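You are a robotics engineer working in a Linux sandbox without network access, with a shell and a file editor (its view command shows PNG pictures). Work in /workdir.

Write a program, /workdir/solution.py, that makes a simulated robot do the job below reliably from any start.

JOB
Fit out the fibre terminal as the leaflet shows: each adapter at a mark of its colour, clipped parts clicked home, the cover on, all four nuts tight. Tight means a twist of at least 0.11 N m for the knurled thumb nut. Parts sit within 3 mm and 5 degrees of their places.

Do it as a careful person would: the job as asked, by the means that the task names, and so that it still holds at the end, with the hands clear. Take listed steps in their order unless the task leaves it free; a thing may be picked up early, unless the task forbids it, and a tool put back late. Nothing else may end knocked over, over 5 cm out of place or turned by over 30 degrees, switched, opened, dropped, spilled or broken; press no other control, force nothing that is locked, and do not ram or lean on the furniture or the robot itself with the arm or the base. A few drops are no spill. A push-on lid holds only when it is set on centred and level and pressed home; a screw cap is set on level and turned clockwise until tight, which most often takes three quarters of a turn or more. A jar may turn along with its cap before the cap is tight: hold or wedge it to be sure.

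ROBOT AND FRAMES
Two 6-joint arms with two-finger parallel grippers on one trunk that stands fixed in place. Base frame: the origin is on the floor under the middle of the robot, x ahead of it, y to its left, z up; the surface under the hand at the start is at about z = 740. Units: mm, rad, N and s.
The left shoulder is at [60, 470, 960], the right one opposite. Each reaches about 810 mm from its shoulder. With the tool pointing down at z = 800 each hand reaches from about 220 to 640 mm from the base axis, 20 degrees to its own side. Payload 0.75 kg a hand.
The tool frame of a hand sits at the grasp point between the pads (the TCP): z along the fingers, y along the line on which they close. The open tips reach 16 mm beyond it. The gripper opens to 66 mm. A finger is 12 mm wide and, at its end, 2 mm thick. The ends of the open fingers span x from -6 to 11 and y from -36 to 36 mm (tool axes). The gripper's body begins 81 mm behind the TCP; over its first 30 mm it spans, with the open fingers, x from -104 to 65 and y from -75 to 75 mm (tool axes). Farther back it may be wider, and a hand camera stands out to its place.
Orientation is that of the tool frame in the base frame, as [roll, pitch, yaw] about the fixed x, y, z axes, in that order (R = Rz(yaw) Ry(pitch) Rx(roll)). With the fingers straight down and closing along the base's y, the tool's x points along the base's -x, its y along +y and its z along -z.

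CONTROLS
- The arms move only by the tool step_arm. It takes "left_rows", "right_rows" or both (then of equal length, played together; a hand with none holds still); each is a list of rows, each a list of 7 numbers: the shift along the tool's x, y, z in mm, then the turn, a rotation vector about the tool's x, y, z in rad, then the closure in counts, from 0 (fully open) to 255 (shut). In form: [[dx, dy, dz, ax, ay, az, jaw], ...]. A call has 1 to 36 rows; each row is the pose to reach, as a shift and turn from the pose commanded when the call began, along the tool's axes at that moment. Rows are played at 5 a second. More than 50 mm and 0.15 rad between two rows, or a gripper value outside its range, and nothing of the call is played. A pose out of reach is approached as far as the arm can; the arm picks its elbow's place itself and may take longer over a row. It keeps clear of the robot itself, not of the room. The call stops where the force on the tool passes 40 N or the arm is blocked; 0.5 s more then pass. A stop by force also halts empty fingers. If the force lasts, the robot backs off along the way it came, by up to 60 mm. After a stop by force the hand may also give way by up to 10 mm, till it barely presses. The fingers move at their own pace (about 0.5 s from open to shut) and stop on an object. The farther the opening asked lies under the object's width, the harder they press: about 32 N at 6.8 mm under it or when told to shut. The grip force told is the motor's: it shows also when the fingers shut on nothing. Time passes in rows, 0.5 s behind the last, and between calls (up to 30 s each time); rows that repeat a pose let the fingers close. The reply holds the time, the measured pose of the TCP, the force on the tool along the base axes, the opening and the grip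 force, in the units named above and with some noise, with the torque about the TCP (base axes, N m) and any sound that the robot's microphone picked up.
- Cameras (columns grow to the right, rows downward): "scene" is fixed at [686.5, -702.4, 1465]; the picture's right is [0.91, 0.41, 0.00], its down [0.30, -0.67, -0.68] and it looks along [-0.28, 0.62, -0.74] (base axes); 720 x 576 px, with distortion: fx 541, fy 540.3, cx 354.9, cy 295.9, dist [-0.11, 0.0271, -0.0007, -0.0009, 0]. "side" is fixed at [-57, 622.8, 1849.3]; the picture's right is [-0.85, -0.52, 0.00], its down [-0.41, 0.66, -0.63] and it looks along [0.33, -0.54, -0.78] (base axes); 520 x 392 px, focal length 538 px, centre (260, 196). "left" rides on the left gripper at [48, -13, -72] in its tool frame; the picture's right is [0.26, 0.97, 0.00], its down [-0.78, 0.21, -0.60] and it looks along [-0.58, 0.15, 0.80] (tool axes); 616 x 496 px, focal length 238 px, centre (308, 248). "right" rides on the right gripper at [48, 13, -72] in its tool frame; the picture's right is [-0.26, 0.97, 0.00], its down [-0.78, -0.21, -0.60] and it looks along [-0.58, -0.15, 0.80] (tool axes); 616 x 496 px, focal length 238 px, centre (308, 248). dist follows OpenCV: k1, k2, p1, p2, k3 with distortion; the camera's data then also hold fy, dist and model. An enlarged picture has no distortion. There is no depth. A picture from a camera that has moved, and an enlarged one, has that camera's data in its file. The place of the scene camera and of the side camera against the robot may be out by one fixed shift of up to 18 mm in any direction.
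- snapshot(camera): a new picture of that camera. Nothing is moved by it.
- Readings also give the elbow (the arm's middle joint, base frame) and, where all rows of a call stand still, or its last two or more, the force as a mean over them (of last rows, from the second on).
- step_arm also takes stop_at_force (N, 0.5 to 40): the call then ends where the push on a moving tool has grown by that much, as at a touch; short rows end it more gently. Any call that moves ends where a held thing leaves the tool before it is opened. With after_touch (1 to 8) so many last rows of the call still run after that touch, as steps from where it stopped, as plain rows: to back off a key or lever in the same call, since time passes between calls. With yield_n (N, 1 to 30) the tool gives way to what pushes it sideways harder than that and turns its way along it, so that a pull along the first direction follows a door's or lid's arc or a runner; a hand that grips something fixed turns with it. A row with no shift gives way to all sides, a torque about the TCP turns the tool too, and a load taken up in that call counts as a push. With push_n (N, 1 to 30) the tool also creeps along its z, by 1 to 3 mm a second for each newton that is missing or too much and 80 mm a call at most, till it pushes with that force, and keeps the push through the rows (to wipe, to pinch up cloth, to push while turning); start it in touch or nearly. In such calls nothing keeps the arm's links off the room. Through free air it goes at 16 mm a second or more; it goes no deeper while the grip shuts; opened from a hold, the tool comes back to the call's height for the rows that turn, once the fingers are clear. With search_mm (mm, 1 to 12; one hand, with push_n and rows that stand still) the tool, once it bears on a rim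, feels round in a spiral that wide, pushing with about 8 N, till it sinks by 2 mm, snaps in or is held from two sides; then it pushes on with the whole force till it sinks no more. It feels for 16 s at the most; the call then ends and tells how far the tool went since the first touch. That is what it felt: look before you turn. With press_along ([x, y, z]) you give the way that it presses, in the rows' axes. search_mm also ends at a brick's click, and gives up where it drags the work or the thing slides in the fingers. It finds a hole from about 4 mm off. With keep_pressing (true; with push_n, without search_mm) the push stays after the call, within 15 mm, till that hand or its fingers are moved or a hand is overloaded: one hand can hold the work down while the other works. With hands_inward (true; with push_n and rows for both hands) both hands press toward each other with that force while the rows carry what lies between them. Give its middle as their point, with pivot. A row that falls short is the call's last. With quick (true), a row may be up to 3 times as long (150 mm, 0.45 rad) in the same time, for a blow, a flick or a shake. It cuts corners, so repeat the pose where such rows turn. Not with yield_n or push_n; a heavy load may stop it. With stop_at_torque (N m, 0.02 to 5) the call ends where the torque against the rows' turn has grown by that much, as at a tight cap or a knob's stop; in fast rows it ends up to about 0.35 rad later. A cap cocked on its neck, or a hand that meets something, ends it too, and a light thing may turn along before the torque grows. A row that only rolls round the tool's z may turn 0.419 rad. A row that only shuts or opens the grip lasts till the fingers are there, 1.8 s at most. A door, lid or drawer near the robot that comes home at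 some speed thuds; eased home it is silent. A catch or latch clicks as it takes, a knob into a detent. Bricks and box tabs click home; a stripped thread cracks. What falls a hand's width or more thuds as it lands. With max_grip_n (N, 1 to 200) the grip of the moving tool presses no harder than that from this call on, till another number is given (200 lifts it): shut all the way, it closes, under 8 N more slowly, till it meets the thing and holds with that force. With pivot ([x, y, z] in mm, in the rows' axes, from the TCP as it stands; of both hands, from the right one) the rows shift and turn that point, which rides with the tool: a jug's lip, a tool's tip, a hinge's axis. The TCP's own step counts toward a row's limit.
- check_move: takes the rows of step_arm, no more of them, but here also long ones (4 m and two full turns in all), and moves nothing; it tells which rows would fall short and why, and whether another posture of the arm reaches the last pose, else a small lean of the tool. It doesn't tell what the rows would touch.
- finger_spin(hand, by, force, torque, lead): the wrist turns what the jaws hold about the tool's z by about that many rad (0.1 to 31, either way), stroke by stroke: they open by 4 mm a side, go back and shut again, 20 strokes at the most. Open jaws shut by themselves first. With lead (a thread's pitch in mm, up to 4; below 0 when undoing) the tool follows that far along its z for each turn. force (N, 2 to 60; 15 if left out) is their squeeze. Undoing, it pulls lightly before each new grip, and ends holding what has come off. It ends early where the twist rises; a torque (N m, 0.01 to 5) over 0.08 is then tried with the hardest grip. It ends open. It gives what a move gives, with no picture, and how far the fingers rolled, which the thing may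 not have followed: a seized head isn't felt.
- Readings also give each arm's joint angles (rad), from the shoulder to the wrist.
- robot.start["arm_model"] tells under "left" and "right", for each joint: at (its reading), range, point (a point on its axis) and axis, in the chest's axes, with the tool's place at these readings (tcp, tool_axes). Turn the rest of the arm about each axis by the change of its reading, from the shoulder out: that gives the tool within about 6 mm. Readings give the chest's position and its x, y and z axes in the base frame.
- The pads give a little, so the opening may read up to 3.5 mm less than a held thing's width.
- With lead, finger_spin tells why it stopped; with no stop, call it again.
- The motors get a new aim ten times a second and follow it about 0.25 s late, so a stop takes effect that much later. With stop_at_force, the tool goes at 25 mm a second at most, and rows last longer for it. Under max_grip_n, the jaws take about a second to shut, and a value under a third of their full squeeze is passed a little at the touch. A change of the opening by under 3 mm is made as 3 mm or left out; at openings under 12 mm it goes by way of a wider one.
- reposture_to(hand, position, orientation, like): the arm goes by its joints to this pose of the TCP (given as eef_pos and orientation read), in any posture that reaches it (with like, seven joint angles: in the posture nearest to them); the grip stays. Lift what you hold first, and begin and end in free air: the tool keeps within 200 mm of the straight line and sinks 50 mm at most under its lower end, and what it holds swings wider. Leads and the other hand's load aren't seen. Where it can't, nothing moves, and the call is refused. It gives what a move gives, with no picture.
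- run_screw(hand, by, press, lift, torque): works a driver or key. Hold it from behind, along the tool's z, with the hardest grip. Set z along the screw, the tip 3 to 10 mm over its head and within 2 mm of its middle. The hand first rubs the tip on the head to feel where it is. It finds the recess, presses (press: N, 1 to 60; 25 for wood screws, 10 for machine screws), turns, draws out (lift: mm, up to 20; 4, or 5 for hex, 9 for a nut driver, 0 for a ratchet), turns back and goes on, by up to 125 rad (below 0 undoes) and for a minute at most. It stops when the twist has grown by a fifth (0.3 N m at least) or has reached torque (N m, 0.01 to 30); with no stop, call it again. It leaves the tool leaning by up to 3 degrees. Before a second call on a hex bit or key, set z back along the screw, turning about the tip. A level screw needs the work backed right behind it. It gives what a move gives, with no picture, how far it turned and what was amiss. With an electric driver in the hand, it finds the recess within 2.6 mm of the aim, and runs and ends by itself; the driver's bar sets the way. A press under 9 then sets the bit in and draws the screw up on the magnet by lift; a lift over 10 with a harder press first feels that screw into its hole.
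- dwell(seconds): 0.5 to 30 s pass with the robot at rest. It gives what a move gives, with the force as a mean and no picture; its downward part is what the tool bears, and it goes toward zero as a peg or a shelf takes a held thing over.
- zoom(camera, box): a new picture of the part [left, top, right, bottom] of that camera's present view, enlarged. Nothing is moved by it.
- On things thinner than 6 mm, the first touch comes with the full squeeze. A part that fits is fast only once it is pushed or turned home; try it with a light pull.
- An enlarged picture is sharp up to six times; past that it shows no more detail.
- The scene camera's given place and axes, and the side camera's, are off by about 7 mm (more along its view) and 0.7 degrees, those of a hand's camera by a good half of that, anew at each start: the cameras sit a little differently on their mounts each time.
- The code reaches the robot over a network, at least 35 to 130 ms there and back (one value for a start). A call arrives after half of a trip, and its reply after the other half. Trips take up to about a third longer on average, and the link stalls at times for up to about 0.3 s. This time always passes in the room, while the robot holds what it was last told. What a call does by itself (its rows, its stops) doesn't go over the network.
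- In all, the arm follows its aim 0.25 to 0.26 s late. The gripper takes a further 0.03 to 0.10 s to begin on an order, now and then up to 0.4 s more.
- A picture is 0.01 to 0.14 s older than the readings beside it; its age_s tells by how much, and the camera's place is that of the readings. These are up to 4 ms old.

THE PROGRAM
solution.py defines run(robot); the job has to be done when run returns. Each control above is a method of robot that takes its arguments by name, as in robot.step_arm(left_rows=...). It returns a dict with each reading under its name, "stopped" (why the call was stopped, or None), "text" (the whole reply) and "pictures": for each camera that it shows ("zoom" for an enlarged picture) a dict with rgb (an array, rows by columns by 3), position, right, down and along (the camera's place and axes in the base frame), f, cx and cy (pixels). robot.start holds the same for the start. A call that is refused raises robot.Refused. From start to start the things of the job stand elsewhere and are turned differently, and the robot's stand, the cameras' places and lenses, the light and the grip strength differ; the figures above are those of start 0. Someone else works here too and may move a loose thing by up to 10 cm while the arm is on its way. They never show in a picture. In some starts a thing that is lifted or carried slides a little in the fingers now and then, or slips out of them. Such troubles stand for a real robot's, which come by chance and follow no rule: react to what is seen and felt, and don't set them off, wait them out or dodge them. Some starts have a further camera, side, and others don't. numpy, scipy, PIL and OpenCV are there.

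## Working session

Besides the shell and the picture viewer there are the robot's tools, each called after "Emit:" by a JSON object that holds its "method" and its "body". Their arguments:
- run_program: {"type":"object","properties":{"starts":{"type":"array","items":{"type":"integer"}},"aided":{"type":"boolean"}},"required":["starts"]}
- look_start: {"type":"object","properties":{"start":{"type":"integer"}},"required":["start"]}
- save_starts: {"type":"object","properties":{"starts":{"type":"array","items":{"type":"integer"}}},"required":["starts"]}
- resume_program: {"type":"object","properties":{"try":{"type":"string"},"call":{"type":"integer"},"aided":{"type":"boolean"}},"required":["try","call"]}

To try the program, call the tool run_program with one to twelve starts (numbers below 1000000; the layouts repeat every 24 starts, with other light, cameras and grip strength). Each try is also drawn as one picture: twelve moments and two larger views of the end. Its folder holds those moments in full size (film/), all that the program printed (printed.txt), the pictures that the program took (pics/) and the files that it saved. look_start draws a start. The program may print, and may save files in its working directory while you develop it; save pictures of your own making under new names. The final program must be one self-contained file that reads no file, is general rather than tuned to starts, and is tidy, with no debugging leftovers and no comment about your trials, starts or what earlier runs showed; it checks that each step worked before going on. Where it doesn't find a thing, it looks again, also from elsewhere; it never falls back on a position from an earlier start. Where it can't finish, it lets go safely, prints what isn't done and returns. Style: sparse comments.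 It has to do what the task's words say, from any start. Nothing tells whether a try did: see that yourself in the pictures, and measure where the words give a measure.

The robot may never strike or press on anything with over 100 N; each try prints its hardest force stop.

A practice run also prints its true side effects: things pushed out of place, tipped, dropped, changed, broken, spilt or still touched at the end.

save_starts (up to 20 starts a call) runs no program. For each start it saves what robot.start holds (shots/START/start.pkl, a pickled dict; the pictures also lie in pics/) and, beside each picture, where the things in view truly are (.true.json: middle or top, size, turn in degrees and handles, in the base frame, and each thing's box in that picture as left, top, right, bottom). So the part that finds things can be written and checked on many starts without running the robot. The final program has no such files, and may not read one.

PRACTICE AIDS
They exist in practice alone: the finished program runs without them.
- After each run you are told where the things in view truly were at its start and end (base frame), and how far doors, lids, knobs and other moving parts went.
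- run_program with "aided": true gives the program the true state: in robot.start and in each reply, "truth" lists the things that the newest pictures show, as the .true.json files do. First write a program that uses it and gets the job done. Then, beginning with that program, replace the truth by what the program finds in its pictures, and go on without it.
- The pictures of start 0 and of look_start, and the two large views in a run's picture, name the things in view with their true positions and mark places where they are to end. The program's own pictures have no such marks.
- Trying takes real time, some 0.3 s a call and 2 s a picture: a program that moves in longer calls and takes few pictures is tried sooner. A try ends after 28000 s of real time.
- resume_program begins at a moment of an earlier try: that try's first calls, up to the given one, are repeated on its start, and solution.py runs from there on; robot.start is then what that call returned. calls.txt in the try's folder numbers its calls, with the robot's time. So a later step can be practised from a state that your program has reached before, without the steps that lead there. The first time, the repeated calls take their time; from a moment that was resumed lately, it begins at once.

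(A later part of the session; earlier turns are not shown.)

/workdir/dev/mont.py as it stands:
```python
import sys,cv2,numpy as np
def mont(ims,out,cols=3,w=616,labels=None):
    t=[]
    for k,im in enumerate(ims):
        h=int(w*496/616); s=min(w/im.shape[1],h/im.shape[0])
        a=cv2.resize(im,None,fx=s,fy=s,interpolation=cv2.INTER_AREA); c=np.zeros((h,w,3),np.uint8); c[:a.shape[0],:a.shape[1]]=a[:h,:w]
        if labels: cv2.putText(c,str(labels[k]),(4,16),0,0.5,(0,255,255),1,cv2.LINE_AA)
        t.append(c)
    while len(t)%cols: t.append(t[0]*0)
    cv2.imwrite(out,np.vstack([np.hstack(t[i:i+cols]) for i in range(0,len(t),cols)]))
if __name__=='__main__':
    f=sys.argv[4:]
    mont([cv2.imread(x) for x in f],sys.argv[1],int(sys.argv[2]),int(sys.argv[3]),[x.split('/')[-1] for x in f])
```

```bash
cd /workdir; cat src/f_arm.py; cat dev/t43.py dev/t58.py dev/t59.py dev/x5.py
```

```text
# ---------------------------------------------------------------- arms

STIFFNESS = np.array([43, 265, 227, 10, 37, 10.4]) * 1e3  # N mm / rad
TIP, OPEN, PAD_X = 16.3, 66.0, 3.3
FOLD = 0.62  # with a straighter elbow, the joints' friction reads as a collision
TABLE = 740.0


def finger(opening, side, levels, margin=0.0):
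    """Corners of a finger's tapering cross-section at some heights along the tool's z."""
    rows = []
    for z in levels:
        back = TIP - z
        xs = (-1.6 - 0.362 * back - margin, 8.3 + 0.2 * back + margin)
        ys = (0.1 + 0.102 * back - margin, 1.4 + 0.435 * back + margin)
        rows += [(x, side * (opening / 2 + y), z + margin) for x in xs for y in ys]
    return np.array(rows)


def hand_hull():
    """Points on the shut fingers, and on the rest of the hand: rail, camera and the bulge opposite it."""
    fingers = []
    for z, side in product((TIP, 14, 11, 7) + tuple(range(2, -55, -5)), (-1, 1)):
        ring = finger(0, side, (z,))[[0, 1, 3, 2]]
        for p, q in zip(ring, np.roll(ring, -1, 0)):
            fingers += list(np.linspace(p, q, int(norm(q - p) / 5.5) + 1, endpoint=False))
    body = [(x, y, -81) for x in (-28, -14, 0, 14, 28) for y in range(-75, 76, 15)]
    lens = ((38, -60), (49, -60), (60, -60), (64, -72), (68, -85), (68, -100))
    bulge = ((-42, -81), (-57, -81), (-72, -81), (-88, -81), (-104, -81), (-104, -100), (-104, -125))
    body += [(x, y, z) for x, z in lens for y in range(-26, 27, 13)]
    body += [(x, y, z) for x, z in bulge for y in range(-32, 33, 16)]
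    body += [(x, y, z) for x in (-35, 0, 35) for y in (-35, 0, 35) for z in (-115, -150, -200)]
    return np.array(fingers), np.array(body, float)


FINGERS, BODY = hand_hull()
OPEN_HAND = np.vstack([(FINGERS + np.sign(FINGERS[:, 1:2]) * Y * OPEN / 2)[::2], BODY])
PLATFORM_EDGE = np.array([165, 833])  # x and z of the front edge of the robot's platform


class Trouble(Exception):
    """A step did not work out; the caller looks again and tries anew."""


class Arm:
    """One soft arm. Poses are true ones: its motors' angles plus the offsets found by calibration."""

    def __init__(self, robot, name):
        self.robot, self.name = robot, name
        self.chain = Chain(robot.start["arm_model"][name], robot.start["chest position"][2])
        self.offset, self.trim = np.zeros(6), np.zeros(6)
        self.jaw, self.load, self.snaps = 0, 0.0, 0
        self.sightings, self.barred, self.drags = [], [], [0.13]
        self.take(robot.start)
        picture = robot.start["pictures"][name]
        self.focal, self.frame = picture["f"], np.array(picture["rgb"].shape[1::-1])
        self.told_mount = inv(self.chain.fk(self.motors)) @ camera_pose(picture)
        self.mount = self.told_mount
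        self.aim, self.aim_known = self.motors + self.droop(), False

    def take(self, reply):
        get = lambda key: np.array(reply[self.name + "_" + key])
        tick = rad(0.1)
        q = np.round(get("joint angles")[JOINTS] * self.chain.sign / tick) * tick
        T, weight = self.chain.fk(q), np.repeat([1 / 0.08, 1 / 0.0009], 3)
        R = Rotation.from_euler("xyz", get("orientation")).as_matrix()
        miss = np.r_[get("eef_pos") - T[:3, 3], rotvec(R @ T[:3, :3].T)] * weight
        J = self.chain.jacobian(q) * weight[:, None]
        self.motors = q + np.linalg.solve(J.T @ J + np.eye(6) / 0.0005 ** 2, J.T @ miss)
        self.force, self.torque = get("contact_force"), get("torque")
        self.opening, self.text = float(get("opening")), reply["text"]
        self.stop = str(reply.get("stopped") or "")
        self.snaps += "snap" in self.text

    @property
    def q(self):
        return self.motors + self.offset

    @property
    def tool(self):
        return self.chain.fk(self.q)

    @property
    def twist(self):
        """The torque with which the wrist turns the tool clockwise."""
        return -self.torque @ self.chain.fk(self.motors)[:3, 2]

    def leeway(self, q):
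        """How far the robot believes the hand to be from its platform, for a stack of joint angles."""
        T = self.chain.fk(q - self.offset)[:, :3:2]
        P = OPEN_HAND @ np.swapaxes(T[..., :3], 1, 2) + T[:, None, :, 3]
        return norm(np.maximum(P - PLATFORM_EDGE, 0), axis=2).min(1)

    def droop(self, q=None):
        """How far the commands have to lead the joints to bear the arm's weight."""
        T, points, axes = self.chain.frames(self.q if q is None else q)
        weights = ((2, (points[1] + points[2]) / 2, 17.0), (3, (points[2] + points[3]) / 2, 3.0),
                   (6, apply(T, (-5, 0, -130)), 5.2), (6, T[:3, 3], self.load))
        torque = np.zeros(6)
        for joints, at, newtons in weights:
            torque[:joints] += (axes * np.cross(at - points, Z * newtons)).sum(1)[:joints]
        return torque / STIFFNESS

    def friction(self, q=None):
        return np.array([5.3, 3 + 520 * abs(self.droop(q)[1]), 6, 2.5, 2.5, 5]) * 1e-3

    def command(self, q, way=0.0):
        """What to tell the motors so that the joints, moving that way, stop at q."""
        return q - self.offset + self.droop(q) + self.trim + self.friction(q) * way

    def play(self, aims, jaw=None, **options):
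        """Sends the motors through these joint angles; returns whether all rows were played."""
        if jaw is not None:
            self.jaw = int(np.clip(round(255 * (1 - jaw / OPEN)), 0, 255))
        if not self.aim_known:
            self.anchor()
        steps = [self.aim]
        for aim in np.clip(aims, *self.chain.limits):
            last, count = steps[-1], 0
            while True:
                count += 1
                between = [last + (aim - last) * k / count for k in range(count + 1)]
                poses = [self.chain.fk(q) for q in between]
                gaps = np.array([gap(a, b) for a, b in zip(poses, poses[1:])])
                rolling = not (aim - last)[:5].any()
                if norm(gaps[:, :3], axis=1).max() < 48 and norm(gaps[:, 3:], axis=1).max() < (0.4 if rolling else 0.145):
                    break
            steps += between[1:]
        steps = steps[1:]
        while steps:
            origin, count = self.chain.fk(self.aim), 0
            while count < min(len(steps), 36) and np.abs(steps[count] - self.aim)[[0, 3, 4, 5]].sum() < 2.9:
                count += 1
            rows = [gap(origin, self.chain.fk(q)).tolist() + [self.jaw] for q in steps[:count]]
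            reply = self.robot.step_arm(**{self.name + "_rows": rows}, **options)
            self.take(reply)
            barred = "short" in self.text or "would meet" in self.text
            if barred or reply["stopped"]:
                self.barred += [self.q] * barred
                self.aim, self.aim_known = self.command(self.q), False
                return False
            self.aim, steps = steps[count - 1], steps[count:]
        return True

    def anchor(self):
        """Makes the commanded pose a known one again, in free air."""
        aim = np.clip(self.command(self.q), *self.chain.limits)
        T = self.chain.fk(aim)
        self.take(self.robot.reposture_to(
            hand=self.name, position=T[:3, 3].tolist(),
            orientation=Rotation.from_matrix(T[:3, :3]).as_euler("xyz").tolist(),
            like=np.insert(aim * self.chain.sign, 2, 0).tolist()))
        self.aim, self.aim_known = aim, True

    def glide(self, path, jaw=None, rest=True, **options):
        """Follows joint angles, with each joint's friction taken up ahead of the motion and let go at its end."""
        path = [self.q] + list(path)
        ways = [np.clip((b - a) / 0.002, -1, 1) for a, b in zip(path, path[1:])]
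        aims = [self.command(path[0], 0.7 * ways[0])] + [self.command(q, way) for q, way in zip(path[1:], ways)]
        return self.play(aims + ([aims[-1], self.command(path[-1])] if rest else []), jaw, **options)

    def stay(self, rows=1, jaw=None):
        return self.play([self.aim] * rows, jaw)

    def lead(self, force, q=None):
        """The lead of the commands with which the fingertips push with that force."""
        q = self.q if q is None else q
        return self.chain.jacobian(q, apply(self.chain.fk(q), Z * TIP))[:3].T @ force / STIFFNESS

    def line(self, T, step=30.0):
        start = self.tool
        d = gap(start, T)
        count = int(max(norm(d[:3]) / step, norm(d[3:]) / 0.13)) + 1
        return [self.chain.ik(nudge(start, d * k / count)) for k in range(1, count + 1)]

    def slide(self, T, step=30.0, jaw=None, **options):
        return self.glide(self.line(T, step), jaw, **options)

    def settle_over(self, T, points, tolerance, tries):
        """Comes down on T until these points of the tool land over their places; returns the aim that does it."""
        aim = T
        for attempt in range(tries):
            if not self.glide([self.chain.ik(shifted(aim, Z * h)) for h in (7, 7, 3.5, 0)]):
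                raise Trouble("the arm was stopped on its way down")
            miss = apply(self.tool, points) - apply(T, points)
            SAY("   dry", gap(T, self.tool) * [1, 1, 1, 57, 57, 57])
            if norm(miss[:, :2], axis=1).max() < tolerance:
                break
            aim = nudge(aim, (0.9 if attempt == 0 else 0.6) * gap(self.tool, T) * [1, 1, 1, 0, 0, 1])
        return aim


def camera_pose(picture):
    u, _, v = np.linalg.svd(np.c_[picture["right"], picture["down"], picture["along"]])
    return pose(picture["position"], u @ v)


def within_reach(q):
    """Whether joint angles (one set or a stack) keep clear of the limits and of the arm's singular postures."""
    return ((np.abs(q[..., 0]) < 2.0) & (q[..., 1] > -1.3) & (q[..., 1] < 1.19) & (q[..., 2] > FOLD) & (q[..., 2] < 2.75)
            & (np.abs(q[..., 3]) < 1.5) & (q[..., 4] > 0.35) & (q[..., 4] < 2.08) & (np.abs(q[..., 5]) < 2.92))
from t41 import *
from t30 import getpic
def asview(d):
    v=Sight.__new__(Sight); View.__init__(v,dict(rgb=cv2.imdecode(d['png'],1),f=d['f'],cx=d['c'][0]+.5,cy=d['c'][1]+.5))
    v.blind=np.unpackbits(d['blind'])[:v.blind.size].reshape(v.blind.shape)>0
    v.tool,v.camera,v.opening=d['tool'],d['camera'],d['opening']; v.eye=v.camera[:3,3]
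    return v
def grooves(view,T):
    up=(apply(inv(T),view.eye)[2]>7.5)
    x,y=np.meshgrid(np.linspace(-4.5,4.5,19),np.arange(-50,51)/10)
    uv=view.pixels(apply(T,np.stack([x,y,0*x+15*up],-1)))
    light=np.median(view.sample(uv).mean(2),1)[:,None].astype(np.float32)
    dips=cv2.morphologyEx(light,cv2.MORPH_BLACKHAT,np.ones((23,1)))
    e=unit(apply(inv(T),view.eye)-[0,0,15*up])
    return dips[12:-12].sum()/10,abs(e[2]),view.shows(uv).mean(),up,view.f/norm(view.eye-T[:3,3])
if __name__=='__main__':
  for run,ok,h,s in labelled('grommet'):
    print(run,ok,np.array(grooves(asview(s),s['world'])),np.array(grooves(asview(h),h['world']))[:3],'%.2f'%s['support'])
  ims=[]
  for d in sorted(glob.glob('/workdir/runs/035*/')):
    for f in sorted(glob.glob(d+'dbg/*.pkl')):
        p=pickle.load(open(f,'rb'))
        if p['tag']=='sight grommet' and abs(p['world'][2,2])<0.5:
            g=grooves(asview(p),p['world']); c=crop(p,grommet,15,170).copy(); cv2.putText(c,'%.2f %.2f %d'%(g[0],g[1],g[3]),(2,14),0,0.5,(0,0,255),2); ims.append(c)
  ims+=[ims[0]*0]*(-len(ims)%8)
  cv2.imwrite('/tmp/m.png',np.vstack([np.hstack(ims[k:k+8]) for k in range(0,len(ims),8)]))
from x5 import *
b=load('/workdir/runs/042_start30/s10.pkl',Job)
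p=[p for p in b.loose if p.kind is grommet][0]
print(p.T, b.W)
for n in (61,62,64):
    d=pickle.load(open('/workdir/runs/042_start30/dbg/%03d.pkl'%n,'rb'))
    tool=nudge(d['tool'],(7,0,45,0,0,0))
    print(n,d['opening'],'\n',d['world'],'\n',tool, b.arms[0].chain.ik(tool))
    print('stud in tool',apply(inv(tool),apply(b.W,[(-111,0,47),(-111,0,35),(-100,68,22),(-100,30,22)])))
    print('grommet in tool',inv(tool)@d['world'])
from x5 import *
b=load('/workdir/runs/042_start36/s10.pkl',Job)
p=[p for p in b.loose if p.kind is grommet][0]
takers=fitters(b.arms,b.sites[10],b.W)
r=b.planner(p).route(p.T,takers,2)
p.T=levelled(grommet,r[0].T)
r=b.planner(p).route(p.T,takers,1)
g=r[0].grip; arm=r[0].arm
print(g.tools, arm.chain.ik(g.tools))
L=flat(711.11,-195.43,TABLE,rad(3.51))@LEAFLET_SLOPE
look = nudge(g.tools, (-7, 0, -45, 0, 0, 0))
for h in (0,20,40,60,80):
    T=shifted(look,Z*h); P=apply(inv(L),apply(T,BODY)); k=P[:,2].argmin(); print(h,P[k],BODY[k],b.relief().clearance(T[None],30), arm.chain.ik(T))
print(arm.mount)
from lib import *
import traceback,copy,time
Arm.heard=lambda a:[l for l in a.text.split('\n') if not l.startswith(('left','right','time','chest','stops so'))]
class Proxy:
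    def __init__(s,r,n=0): s._r=r; s.n=n; s.start=r.start; s.Refused=r.Refused; s.t=0
    def __getattr__(s,k):
        f=getattr(s._r,k)
        def g(**a):
            s.n+=1; r=f(**a); s.t=r.get('time_s',s.t)
            if r.get('stopped') or k in('finger_spin',) or 'heard' in r['text'] or 'short' in r['text'] or 'would meet' in r['text']:
                SAY('  [%d %s]'%(s.n,k),[l for l in r['text'].split('\n') if 'short' in l or 'meet' in l or not l.startswith(('left','right','time','chest','stops so'))])
            return r
        return g
def save(b,name):
    r=b.robot; b.robot=None
    for a in b.arms: a.robot=None; a.sightings=[]
    b.calls=r.n
    kinds={id(k):k.name for k in LOOSE+(shell_kind,)}
    class P(pickle.Pickler):
        def persistent_id(s,o): return kinds.get(id(o))
    g,u=b.ground,b.usable
    import gzip
    with gzip.open(name,'wb',compresslevel=1) as f: P(f).dump(b.__dict__)
    b.robot=r
    for a in b.arms: a.robot=r
def load(name,cls,robot=None):
    import gzip
    kinds={k.name:k for k in LOOSE+(shell_kind,)}
    class U(pickle.Unpickler):
        def persistent_load(s,i): return kinds[i]
    b=cls.__new__(cls); b.__dict__.update(U(gzip.open(name,'rb')).load())
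    if robot is not None:
        b.robot=Proxy(robot,b.calls)
        for a in b.arms: a.robot=b.robot; a.snaps=0; a.take(robot.start)
    return b
def pic(v): return dict(rgb=v.rgb,f=v.f,cx=v.c[0]+.5,cy=v.c[1]+.5,motors=v.motors,opening=v.opening)
```

```bash
cd /workdir; cat dev/show.sh dev/tr.sh dev/lib.py; ls runs/042_start38 runs/042_start38/dbg | head -60; grep -n "tumbled\|second look\|found\|Trying\|===" runs/042_start38/printed.txt | tail -50 | cut -c1-200
```

```text
#!/bin/bash
# show.sh run [from] [to] : condensed log
grep -v '^$' /workdir/runs/$1*/printed.txt -h | sed -n "/^=== site ${2:-0} /,/^=== site ${3:-99} /p" | grep -v -e '  dry' -e '  down' | cut -c1-${4:-150}
#!/bin/bash
# troubles of a run
grep -h -e '^===' -e '^Trying' -e '^Stopped' -e 'stopped in' -e 'thud' -e '^found' -e '^INJECTED' -e 'crack' -e Traceback -e '^Not done' -e '^The term' /workdir/runs/$1/printed.txt | sed -n '/^===/,$p' | sed -e 's/ real .*//' -e 's/; the commanded.*//' -e "s/\['stopped in row [0-9]* (\(.\)[a-z]* hand):/\1/" -e 's/Trying again: /! /' -e 's/=== site /#/' -e 's/ call / c/' -e 's/ t \([0-9]*\)\.[0-9]*/ t\1/' | uniq -c | sed 's/^ *1 //; s/^ *//' | awk '/^#/{printf "\n%s",$0; next}{printf " | %s",$0}' | awk '{ if (index($0,"|")) {if(n)print ""; print; n=0} else {printf "%s; ",$0; n=1}}' | cut -c1-${2:-700}; echo
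import glob,sys,pickle,json
for _f in sorted(glob.glob('/workdir/src/*.py')):
    exec(compile(open(_f).read(),_f,'exec'),globals())
np.set_printoptions(suppress=True,linewidth=200,precision=2)
from mont import mont
def campose(p):
    u,_,v=np.linalg.svd(np.c_[p['right'],p['down'],p['along']])
    return pose(p['position'],u@v)
def draw(view,edges,T,met=None,scale=1,img=None):
    if img is None: img=cv2.resize(view.rgb[:,:,::-1],None,fx=scale,fy=scale,interpolation=cv2.INTER_CUBIC).copy()
    uv=view.project(apply(T,edges.P))
    for k,p in enumerate(uv):
        c=(0,255,255) if met is None else ((0,255,0) if met[k]>0.25 else (0,0,255))
        cv2.circle(img,tuple(((p+0.5)*scale*16-8).astype(int)),12,c,-1,cv2.LINE_AA,4)
    return img
import os
_n=[0]
def SAY(*a): print(*[('%.2f'%x if isinstance(x,(float,np.floating)) else x) for x in a],flush=True)
def LOG(view,fit,tag):
    _n[0]+=1
    try:
        img=(255*(view.rgb[:,:,::-1]/255.)**0.7).astype(np.uint8).copy()
        if hasattr(fit,'edges'): draw(view,fit.edges[0],fit.T,fit.met,img=img)
        cv2.putText(img,'%d %s %.2f/%d'%(_n[0],tag,fit.support,fit.count),(4,22),0,0.8,(0,255,255),2)
        os.makedirs('dbg',exist_ok=True); cv2.imwrite('dbg/%03d.jpg'%_n[0],img)
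    except Exception as e: print('LOG',e)
def DEV(f,*a):
    try: f(*a)
    except Trouble as e: SAY('  dev trouble',e)
def MARK_STEP(b,site): pass
_LOG=LOG
def LOG(view,fit,tag):
    if not fit: return
    _LOG(view,fit,tag)
    try:
        d=dict(tag=tag,n=_n[0],f=view.f,c=view.c,tool=view.tool,camera=view.camera,opening=view.opening,world=view.camera@fit.T if not hasattr(fit,'world') else fit.world,support=fit.support,png=cv2.imencode('.jpg',view.rgb,[1,96])[1],blind=np.packbits(view.blind))
        pickle.dump(d,open('dbg/%03d.pkl'%_n[0],'wb'))
    except Exception as e: print('LOG',e)
runs/042_start38:
calls.txt
dbg
film
film.png
pics
printed.txt
s00.pkl
s01.pkl
s02.pkl
s03.pkl
s04.pkl
s05.pkl
s06.pkl
s07.pkl
s08.pkl
s09.pkl
s10.pkl
s11.pkl
s12.pkl
s13.pkl
s14.pkl
s15.pkl
s16.pkl
s17.pkl
s18.pkl
s19.pkl
solution.py

runs/042_start38/dbg:
001.jpg
001.pkl
002.jpg
002.pkl
003.jpg
003.pkl
004.jpg
004.pkl
005.jpg
005.pkl
006.jpg
006.pkl
007.jpg
007.pkl
008.jpg
008.pkl
009.jpg
009.pkl
010.jpg
010.pkl
011.jpg
011.pkl
012.jpg
012.pkl
013.jpg
013.pkl
014.jpg
014.pkl
015.jpg
015.pkl
1273:  second look nut 0.59 0.38 [ 405.25 -265.02  749.13]
1274:  tumbled nut 0.48 [ 405.95 -265.6   747.62] [-0.1   0.98  0.19] True 0.00 -38.90 0.22
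1275:  tumbled nut 0.50 [ 355.17 -270.32  770.44] [0.31 0.95 0.05] True 0.13 -17.31 0.28
1276:  tumbled nut 0.00 [ 341.69 -271.28  748.87] [-0.24  0.97 -0.  ] False 0.28 -39.67 0.11
1277:  tumbled nut 0.63 [ 345.83 -183.74  816.55] [-0.03  1.    0.06] True 0.00 12.74 0.00
1278:  tumbled nut 0.89 [350.9  -50.54 789.05] [0. 0. 1.] True 0.00 -11.56 0.50
1279:  tumbled nut 0.43 [ 288.37 -102.45  789.28] [-0.01  0.99  0.16] True 0.00 -1.48 0.00
1280:  second look nut 0.72 0.82 [353.92 -27.54 746.88]
1281:  tumbled nut 0.88 [275.81 -76.71 753.12] [ 0.37  0.92 -0.13] True 0.00 -24.96 0.17
1282:  tumbled nut 0.62 [ 343.18 -180.97  825.66] [ 0.14  0.99 -0.03] True 0.00 36.50 0.00
1283:  tumbled nut 0.56 [ 343.26 -183.43  826.03] [ 0.04  1.   -0.03] True 0.00 36.79 0.00
1284:  second look nut 0.48 0.42 [ 399.27 -267.64  749.13]
1285:  second look nut 0.58 0.72 [ 436.12 -499.65  749.13]
1286:  second look nut 0.54 0.40 [ 612.05 -502.02  749.13]
1287:  second look nut 0.47 0.39 [447.44 274.68 749.13]
1288:  second look nut 0.64 0.59 [450.71 274.19 749.13]
1289:  second look nut 0.49 0.38 [580.94 431.81 746.88]
1290:  second look nut 0.46 0.26 [635.69 477.46 749.13]
1291:  second look nut 0.45 0.30 [760.28 380.32 749.13]
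1292:found nut 0.67 [ 437.05 -499.62  749.13] [ 0.  1. -0.]
1294:Trying again: the nut is not where it should be
1296:  tumbled nut 0.57 [ 442.22 -497.6   748.7 ] [ 0.3   0.95 -0.  ] False 0.00 0.00 0.00
1297:  second look nut 0.64 0.67 [ 551.7  -544.89  749.13]
1298:  second look nut 0.53 0.45 [ 558.43 -510.15  749.13]
1299:  second look nut 0.50 0.44 [ 539.7  -522.68  749.13]
1300:  second look nut 0.79 0.68 [354.16 -27.64 746.88]
1301:  tumbled nut 0.67 [274.4  -74.63 742.8 ] [ 0.08  0.99 -0.12] True 0.00 -14.93 0.11
1302:  tumbled nut 0.68 [ 342.81 -181.96  827.57] [ 0.23  0.97 -0.04] True 0.00 38.57 0.00
1303:  tumbled nut 0.38 [ 346.53 -181.1   786.95] [-0.63  0.46 -0.63] True 0.00 -13.60 0.06
1304:  second look nut 0.53 0.52 [ 402.22 -267.46  749.13]
1305:  second look nut 0.61 0.58 [450.13 274.2  749.13]
1306:  second look nut 0.53 0.36 [557.95 487.04 749.13]
1307:found nut 0.66 [ 553.79 -544.19  749.13] [ 0.  1. -0.]
1309:Trying again: the nut is not where it should be
1311:  second look nut 0.50 0.56 [ 609.15 -504.34  749.13]
1312:  tumbled nut 0.54 [ 544.03 -522.67  749.07] [-0.12  0.99  0.  ] False 0.00 0.00 0.00
1313:  second look nut 0.52 0.44 [ 630.9  -547.1   746.88]
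1314:  second look nut 0.67 0.61 [ 386.16 -507.01  749.13]
1315:  second look nut 0.50 0.41 [ 557.79 -501.74  746.88]
1316:  second look nut 0.47 0.53 [ 567.48 -501.68  749.13]
1317:  second look nut 0.83 0.74 [353.42 -29.48 746.88]
1318:  tumbled nut 0.60 [ 343.18 -180.43  825.66] [ 0.13  0.99 -0.03] True 0.00 36.49 0.00
1319:  tumbled nut 0.39 [ 346.61 -181.6   786.84] [ 0.09  0.88 -0.48] True 0.00 -16.66 0.17
1320:  tumbled nut 0.91 [279.43 -82.15 777.5 ] [ 0.18  0.97 -0.13] True 0.00 -13.03 0.11
1321:  second look nut 0.47 0.41 [ 609.01 -502.86  749.13]
1322:  second look nut 0.54 0.48 [ 402.14 -267.91  749.13]
1323:  second look nut 0.61 0.39 [557.42 471.97 749.13]
1324:  second look nut 0.52 0.36 [585.07 446.31 749.13]
1325:found nut 0.63 [ 386.41 -507.18  749.13] [-0.  1.  0.]
1327:Trying again: the nut is not where it should be
```

```bash
cd /workdir; cat src/d_fit.py src/g_eye.py
```

```text
# ---------------------------------------------------------------- edge fitting

class View:
    """A picture with its lens; points are given in the camera's frame."""

    def __init__(self, picture):
        self.rgb = np.ascontiguousarray(picture["rgb"][..., :3])
        self.f = float(picture["f"])
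        self.c = np.array([picture["cx"], picture["cy"]], float) - 0.5
        self.size = np.array(self.rgb.shape[1::-1])
        self.log = cv2.GaussianBlur(np.log(self.rgb.astype(np.float32) + 12), (0, 0), 0.8)
        self.blind = np.zeros(self.rgb.shape[:2], bool)
        self.slopes = {}

    def slope(self, blur):
        """The gradients of the picture blurred by about so many pixels."""
        blur = 1.15 ** round(np.log(blur) / np.log(1.15))
        if blur not in self.slopes:
            soft = cv2.GaussianBlur(self.log, (0, 0), blur)
            self.slopes[blur] = [cv2.Sobel(soft, cv2.CV_32F, *k, scale=blur / 4) * ~self.blind[..., None]
                                 for k in ((1, 0), (0, 1))]
        return self.slopes[blur]

    def project(self, P):
        return P[..., :2] / np.maximum(P[..., 2:], 1.0) * self.f + self.c

    def rays(self, uv):
        uv = np.asarray(uv, float)
        return np.concatenate([(uv - self.c) / self.f, np.ones(uv.shape[:-1] + (1,))], -1)

    def shows(self, uv, margin=2):
        inside = ((uv >= margin) & (uv < self.size - 1 - margin)).all(-1)
        i = np.clip(np.round(uv), 0, self.size - 1).astype(int)
        return inside & ~self.blind[i[..., 1], i[..., 0]]

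    def sample(self, uv):
        return cv2.remap(self.log, uv.astype(np.float32), None, cv2.INTER_LINEAR, borderMode=cv2.BORDER_REPLICATE)


class Edges:
    """The edges of some things (shape, pose) that a view should show when their common frame stands at T.

    Other things hide them or lie behind them; floor is the table's pose in that frame."""

    def __init__(self, view, things, T, others=(), floor=None, up=Z, pixels=5.0):
        self.view = view
        eye, R = inv(T)[:3, 3], T[:3, :3]
        P, D, owner = [], [], []
        for k, (shape, at) in enumerate(things):
            depth = max(apply(T @ at, shape.centre)[2], 90)
            p, d, o = shape.outline(apply(inv(at), eye), max(pixels * depth / view.f, 0.35))
            P.append(apply(at, p))
            D.append(d @ at[:3, :3].T)
            owner.append(o + 1000 * k)
        P, D, owner = np.vstack(P), np.vstack(D), np.concatenate(owner)
        C = apply(T, P)
        uv = view.project(C)
        along = (view.project(apply(T, P + 0.1 * D)) - uv) * C[:, 2:] / view.f / 0.1
        keep = (C[:, 2] > 20) & view.shows(uv) & (norm(along, axis=1) > 0.3)
        every = list(things) + list(others)
        keep[keep] = (1 - cast_all(every, eye, P[keep] - eye)[0]) * C[keep, 2] < 0.4
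        P, D, C, uv, owner, along = P[keep], D[keep], C[keep], uv[keep], owner[keep], unit(along[keep])
        normal = np.c_[-along[:, 1], along[:, 0]]
        step = np.maximum(0.3 * view.f / C[:, 2:], 0.9)
        sides = []
        for sign in (-1, 1):
            rays = view.rays(uv + sign * step * normal) @ R
            t, n, m = cast_all(every, eye, rays)
            if floor is not None:
                on = ~np.isfinite(t)
                t[on] = (floor[:3, 3] - eye) @ floor[:3, 2] / (rays[on] @ floor[:3, 2])
                n[on], m[on] = floor[:3, 2], MAT
            sides.append((np.minimum(t, 1e4), n, m, np.log(ALBEDO[m] * (0.72 + 0.28 * (n @ up))[:, None] + 12)))
        (t0, n0, m0, c0), (t1, n1, m1, c1) = sides
        folded, stepped = (n0 * n1).sum(1) < 0.6, np.abs(t0 - t1) > 2.5 + 3 * step[:, 0] * C[:, 2] / view.f
        keep = ((m0 != m1) | folded | stepped) & (m0 != FINGER) & (m1 != FINGER)
        change = c1 - c0
        change -= 0.85 * change.mean(1, keepdims=True) * ((m0 != m1) & (VIVID[m0] | VIVID[m1]))[:, None]
        self.sure = ((m0 != m1) & ~VAGUE[m0] & ~VAGUE[m1] & (norm(change, axis=1) > 0.45))[keep]
        self.P, self.D, self.owner, self.change = P[keep], D[keep], owner[keep], change[keep]
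        self.weight = np.where(self.sure, 1.0, 0.5)

    def geometry(self, T):
        """Pixels, normals in the picture, and how the pixels move along these with a nudge of T."""
        v, R = self.view, T[:3, :3]
        C = apply(T, self.P)
        uv = v.project(C)
        along = unit(v.project(C + 0.1 * self.D @ R.T) - uv)
        n = np.c_[-along[:, 1], along[:, 0]]
        g = (np.c_[n, -(n * C[:, :2]).sum(1) / C[:, 2]] * v.f / C[:, 2:]) @ R
        return uv, n, np.c_[g, np.cross(self.P, g)], v.f / C[:, 2]

    def strength(self, step):
        """How well steps of colour (points, offsets, 3) agree with the expected ones, 0 to 1."""
        want = np.where(norm(self.change, axis=1, keepdims=True) > 0.05, unit(self.change), 0)
        signed, size = (step * want[:, None]).sum(-1), norm(step, axis=-1)
        g = np.where(self.sure[:, None], np.maximum(signed, 0), 0.7 * size + 0.3 * signed)
        return g / (g + np.where(self.sure, 0.10, 0.06)[:, None])

    def search(self, T, reach):
        """Candidates for each edge point, as offsets along its normal within reach (mm), with their strengths."""
        uv, n, J, scale = self.geometry(T)
        half = int(np.clip(np.ceil(reach * np.median(scale)), 3, 40))
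        offsets = np.arange(-half - 2, half + 3)
        line = uv[:, None] + offsets[None, :, None] * n[:, None]
        across = np.c_[n[:, 1], -n[:, 0]][:, None] * 1.3
        colour = (self.view.sample(line) + self.view.sample(line + across) + self.view.sample(line - across)) / 3
        s = self.strength(colour[:, 2:] - colour[:, :-2])
        mid, before, after = s[:, 1:-1], s[:, :-2], s[:, 2:]
        peak = np.where((mid >= before) & (mid > after) & (mid > 0.2) & self.view.shows(line[:, 2:-2], 1), mid, 0)
        fine = offsets[2:-2] + np.clip(0.5 * (before - after) / np.minimum(before - 2 * mid + after, -1e-6), -0.5, 0.5)
        top = np.argsort(-peak, 1)[:, :4]
        return np.take_along_axis(fine, top, 1), np.take_along_axis(peak, top, 1), J, scale


class Fit:
    def __init__(self, T, support=0.0, count=0, info=None):
        self.T, self.support, self.count = T, support, count
        self.info = np.zeros((6, 6)) if info is None else info


def spread(shift, turn):
    """The information matrix of a pose that is known to so many mm and degrees."""
    return np.diag(1 / np.r_[np.broadcast_to(shift, 3), rad(np.broadcast_to(turn, 3))] ** 2)


def refine(edges, T, prior, info, reaches=(2.0, 0.8)):
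    """Pulls the edges onto the pictures' own, against a prior pose with that information."""
    edges = [e for e in edges if len(e.P) > 3]
    if not edges:
        return Fit(T)
    weight = np.concatenate([e.weight for e in edges])
    share = 1 / (1 + len(weight) / 60)
    for reach in reaches:
        offset, power, J, scale = (np.concatenate(part) for part in zip(*(e.search(T, reach) for e in edges)))
        noise = np.hypot(0.35, 0.1 * scale)
        d, off_prior, rows = np.zeros(6), gap(prior, T), np.arange(len(J))
        for width in np.geomspace(0.6 * reach, 0.2 * reach, 7):
            miss = offset - (J @ d)[:, None]
            belief = power ** 2 * np.exp(-0.5 * (miss / np.maximum(width * scale, 1.5 * noise)[:, None]) ** 2)
            best = belief.argmax(1)
            w = weight * belief[rows, best] / (belief[rows, best] + 0.15) / noise ** 2 * share
            H = J.T @ (J * w[:, None])
            d = d + np.linalg.solve(H + info, J.T @ (w * miss[rows, best]) - info @ (off_prior + d))
        T = nudge(T, d)
    met = (power * np.exp(-0.5 * ((offset - (J @ d)[:, None]) / (2 * noise[:, None])) ** 2)).max(1)
    fit = Fit(T, float(np.minimum(met / 0.5, 1) @ weight / weight.sum()), len(weight), H)
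    fit.met, fit.miss, fit.edges = met, miss[rows, best], edges  #DEV
    return fit


def scan(edges, poses, blur):
    """How well the edges agree with their picture, blurred by so many pixels, at each of many poses."""
    view = edges.view
    pick = np.linspace(0, len(edges.P) - 1, min(len(edges.P), 260)).astype(int)
    P, D = edges.P[pick], edges.D[pick]
    sure, weight, change = edges.sure[pick], edges.weight[pick], edges.change[pick]
    want = np.where(norm(change, axis=1, keepdims=True) > 0.05, unit(change), 0).astype(np.float32)
    gx, gy = view.slope(blur)
    scores = []
    for k in range(0, len(poses), 1500):
        Ts = np.asarray(poses[k:k + 1500], np.float32)
        Rt = Ts[:, :3, :3].transpose(0, 2, 1)
        C = P.astype(np.float32) @ Rt + Ts[:, None, :3, 3]
        uv = view.project(C).astype(np.float32)
        t = D.astype(np.float32) @ Rt
        t = t[..., :2] - C[..., :2] / C[..., 2:] * t[..., 2:]
        t /= norm(t, axis=-1, keepdims=True) + 1e-6
        step = (cv2.remap(gy, uv, None, cv2.INTER_LINEAR) * t[..., :1]
                - cv2.remap(gx, uv, None, cv2.INTER_LINEAR) * t[..., 1:])
        signed = np.einsum("pnk,nk->pn", step, want)
        g = np.where(sure, np.maximum(signed, 0), 0.7 * np.sqrt(np.einsum("pnk,pnk->pn", step, step)) + 0.3 * signed)
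        scores.append((g / (g + np.where(sure, 0.15, 0.08))) @ weight / weight.sum())
    return np.concatenate(scores)


def hunt(edges_at, T, middle, stages, count=1200):
    """Random search round T in stages of spreads (mm, degrees, share of the distance) and blur (mm)."""
    rng = np.random.default_rng(0)
    for shift, turn, depth, blur in stages:
        edges = edges_at(T)
        if len(edges.P) < 8:
            break
        sight = middle - inv(T)[:3, 3]
        for share in (1.0, 0.5):
            R = Rotation.from_rotvec(rng.normal(size=(count, 3)) * rad(turn) * share).as_matrix()
            moves = np.tile(HERE, (count + 1, 1, 1))
            moves[1:, :3, :3] = R
            moves[1:, :3, 3] = middle - R @ middle + share * (rng.normal(size=(count, 3)) * shift
                                                             + rng.normal(size=(count, 1)) * depth * sight)
            T = (T @ moves)[scan(edges, T @ moves, max(blur * edges.view.f / norm(sight), 0.8)).argmax()]
    return T


# ---------------------------------------------------------------- hand cameras

class Sight(View):
    """A hand camera's picture, with the fingers masked."""

    def __init__(self, arm, picture):
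        super().__init__(picture)
        self.motors = arm.chain.ik(camera_pose(picture) @ inv(arm.told_mount))
        self.opening = arm.opening
        self.place(arm)

    def place(self, arm):
        self.tool = arm.chain.fk(self.motors + arm.offset)
        self.camera = self.tool @ arm.mount
        self.eye = self.camera[:3, 3]
        blind = np.zeros(self.rgb.shape[:2], np.uint8)
        for side in (-1, 1):
            for levels in ((TIP, -45), (-45, -55, -65, -75, -85)):
                C = apply(inv(arm.mount), finger(self.opening, side, levels, 0.5))
                cv2.fillConvexPoly(blind, cv2.convexHull(self.project(C[C[:, 2] > 5]).astype(np.int32)), 1)
        self.blind, self.slopes = cv2.dilate(blind, np.ones((3, 3))) > 0, {}

    def pixels(self, P):
        return self.project(apply(inv(self.camera), P))

    def ground(self, uv, z):
        rays = self.rays(uv) @ self.camera[:3, :3].T
        return self.eye + rays * (z - self.eye[2]) / np.minimum(rays[..., 2:], -1e-3)


def snapshot(arm):
    return Sight(arm, arm.robot.snapshot(camera=arm.name)["pictures"][arm.name])


def close_up(arm, point, radius):
    """An enlarged picture of a ball round a point, or None where that is out of view."""
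    C, size = apply(inv(arm.tool @ arm.mount), point), arm.frame
    middle = C[:2] / max(C[2], 1) * arm.focal + size / 2
    if (middle < 0).any() or (middle > size).any():
        return None
    half = np.clip(radius * arm.focal * norm(C) / C[2] ** 2 / size[1], 1 / 12, 0.5) * size
    middle = np.clip(middle, half, size - half)
    box = np.r_[np.ceil(middle - half), np.floor(middle + half)].astype(int).tolist()
    return Sight(arm, arm.robot.zoom(camera=arm.name, box=box)["pictures"]["zoom"])


def viewpoint(arm, point, distance, R, ahead=0.1):
    """The tool pose with orientation R whose camera sees the point clear of the fingers."""
    return pose(point - R @ (arm.mount[:3, 3] + distance * unit([-ahead, -0.003 * arm.mount[1, 3], 1])), R)


def leaning(yaw, tilt=0.0, towards=0.0):
    """Tool orientation: turned by yaw from the start's, the fingers then swung out of the vertical towards a heading."""
    return rot(np.array([np.sin(towards), -np.cos(towards), 0]) * tilt) @ rot(Z * yaw) @ DOWN


def shell_candidates(view, table):
    """Poses suggested by pale patches of the shell's size."""
    light = cv2.GaussianBlur(view.rgb.astype(np.float32), (0, 0), 1.2)[..., :2].mean(2)
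    grid = np.stack(np.meshgrid(*map(np.arange, view.size)), -1)
    P = view.ground(grid, table + 14)
    bench = (np.abs(P[..., 0] - 430) < 260) & (np.abs(P[..., 1]) < 480) & ~view.blind
    found = []
    for ratio in (1.3, 1.18, 1.45) if bench.sum() > 2000 else ():
        pale = (light > ratio * np.median(light[bench])) & bench
        pale = cv2.morphologyEx(pale.astype(np.uint8), cv2.MORPH_CLOSE, np.ones((5, 5)))
        count, labels = cv2.connectedComponents(cv2.morphologyEx(pale, cv2.MORPH_OPEN, np.ones((9, 9))))
        for k in range(1, count):
            middle, (a, b), turn = cv2.minAreaRect(P[labels == k, :2].astype(np.float32))
            if 160 < max(a, b) < 275 and 100 < min(a, b) < 185:
                W = flat(*middle, table, rad(turn) + (b > a) * PI / 2)
                if all(norm(W[:3, 3] - V[:3, 3]) > 8 for V in found):
                    found += [W, W @ turned(Z, PI)]
    return found


def fit_shell(view, W, things=((SHELL, HERE),), others=(), widths=(2.5, 6, 12)):
    """The best fit of the shell round a guess, searching ever wider until one is convincing."""
    edges = lambda T: Edges(view, things, T, others, floor=HERE)
    start = inv(view.camera) @ W
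    best = Fit(start)
    for width in widths:
        T = hunt(edges, start, SHELL.centre, ((width, 2, 0.025, 2.2),), int(500 * width))
        T = hunt(edges, T, SHELL.centre, ((2, 1.5, 0.02, 1.8), (1.2, 1, 0.01, 1.2)))
        best = max(best, refine([edges(T)], T, T, spread(20, 5), (3, 1.5, 0.8)), key=lambda fit: fit.support)
        if best.support > 0.77:
            break
    return best


class FingerEdges(Edges):
    """The outlines of the fingers' ends, for a tool at T in the camera's frame."""

    def __init__(self, view, T):
        self.view, P, D = view, [], []
        for side in (-1, 1):
            corners = finger(view.opening, side, (TIP, -15))
            ring = cv2.convexHull(view.project(apply(T, corners)).astype(np.float32), returnPoints=False)[:, 0]
            for i, j in zip(ring, np.roll(ring, -1)):
                if min(i, j) < 4 and i ^ j in (1, 2, 4):
                    s = np.linspace(0.1, 0.9, int(norm(corners[j] - corners[i]) / 1.2) + 1)
                    P.append(corners[i] + s[:, None] * (corners[j] - corners[i]))
                    D.append(np.tile(unit(corners[j] - corners[i]), (len(s), 1)))
        self.P, self.D = np.vstack(P), np.vstack(D)
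        self.change, self.weight = -np.ones_like(self.P), np.ones(len(self.P))
        self.sure = self.weight > 0


def fit_fingers(arm, sight):
    """Where the tool lies in its camera's frame."""
    view = View(dict(rgb=sight.rgb, f=sight.f, cx=sight.c[0] + 0.5, cy=sight.c[1] + 0.5))
    view.opening, told = sight.opening, inv(arm.told_mount)
    stages = ((4, 0, 0.05, 2.5), (1.5, 0, 0.02, 1.0), (0.5, 0, 0.01, 0.4))
    T = hunt(lambda T: FingerEdges(view, T), told, Z * TIP, stages)
    return refine([FingerEdges(view, T)], T, told, spread(8, 0.4), (1.5, 0.8, 0.5))


def adjoint(T):
    """Maps a nudge of a frame to the same motion as a nudge of the frame at T in it."""
    R, p = T[:3, :3], T[:3, 3]
    return np.block([[R.T, R.T @ np.cross(p, np.eye(3))], [np.zeros((3, 3)), R.T]])


def calibrate(arms, W):
    """Joint offsets and camera mounts that best explain the arms' sightings of the shell; returns its pose."""
    play = np.diag(np.r_[0.15, 0.15, 0.15, rad([0.12, 0.12, 0.08])] ** 2)
    root = lambda covariance: np.linalg.cholesky(inv(covariance)).T
    rows = []
    for k, arm in enumerate(arms):
        for motors, T, info in arm.sightings:
            A = np.eye(6) if motors is None else adjoint(arm.mount @ T)
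            rows.append((k, motors, T, root(inv(info + spread(20, 5)) + A @ play @ A.T)))
    sigma = np.r_[100, 100, 2, 1, np.tile(np.r_[rad([1, 0.5, 0.5, 3, 1, 3]), 4, 4, 6, rad([0.4, 0.4, 0.4])], len(arms))]
    W = flat(W[0, 3], W[1, 3], TABLE, heading(W[:, 0]))

    def misses(x):
        shell, own = W @ flat(*x[:4]), x[4:].reshape(-1, 2, 6)
        to_camera = [inv(nudge(arm.told_mount, d[1])) for arm, d in zip(arms, own)]
        return np.array([L @ gap(T, to_camera[k] if motors is None else
                                 to_camera[k] @ inv(arms[k].chain.fk(motors + own[k, 0])) @ shell)
                         for k, motors, T, L in rows])

    x = np.r_[np.zeros(4), np.ravel([(arm.offset, gap(arm.told_mount, arm.mount)) for arm in arms])]
    for scale in (40, 20, 8, 4, 4):
        miss = misses(x)
        trust = 1 / np.sqrt(1 + (norm(miss, axis=1, keepdims=True) / scale) ** 2)
        J = np.array([((misses(x + d) - miss) * trust).ravel() for d in np.diag(sigma) * 1e-4]).T / 1e-4
        x = x - sigma * np.linalg.solve(J.T @ J + np.eye(len(x)), J.T @ (miss * trust).ravel() + x / sigma)
    for arm, (offset, mount) in zip(arms, x[4:].reshape(-1, 2, 6)):
        arm.offset, arm.mount = offset, nudge(arm.told_mount, mount)
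    return W @ flat(*x[:4]), norm(misses(x), axis=1)
```

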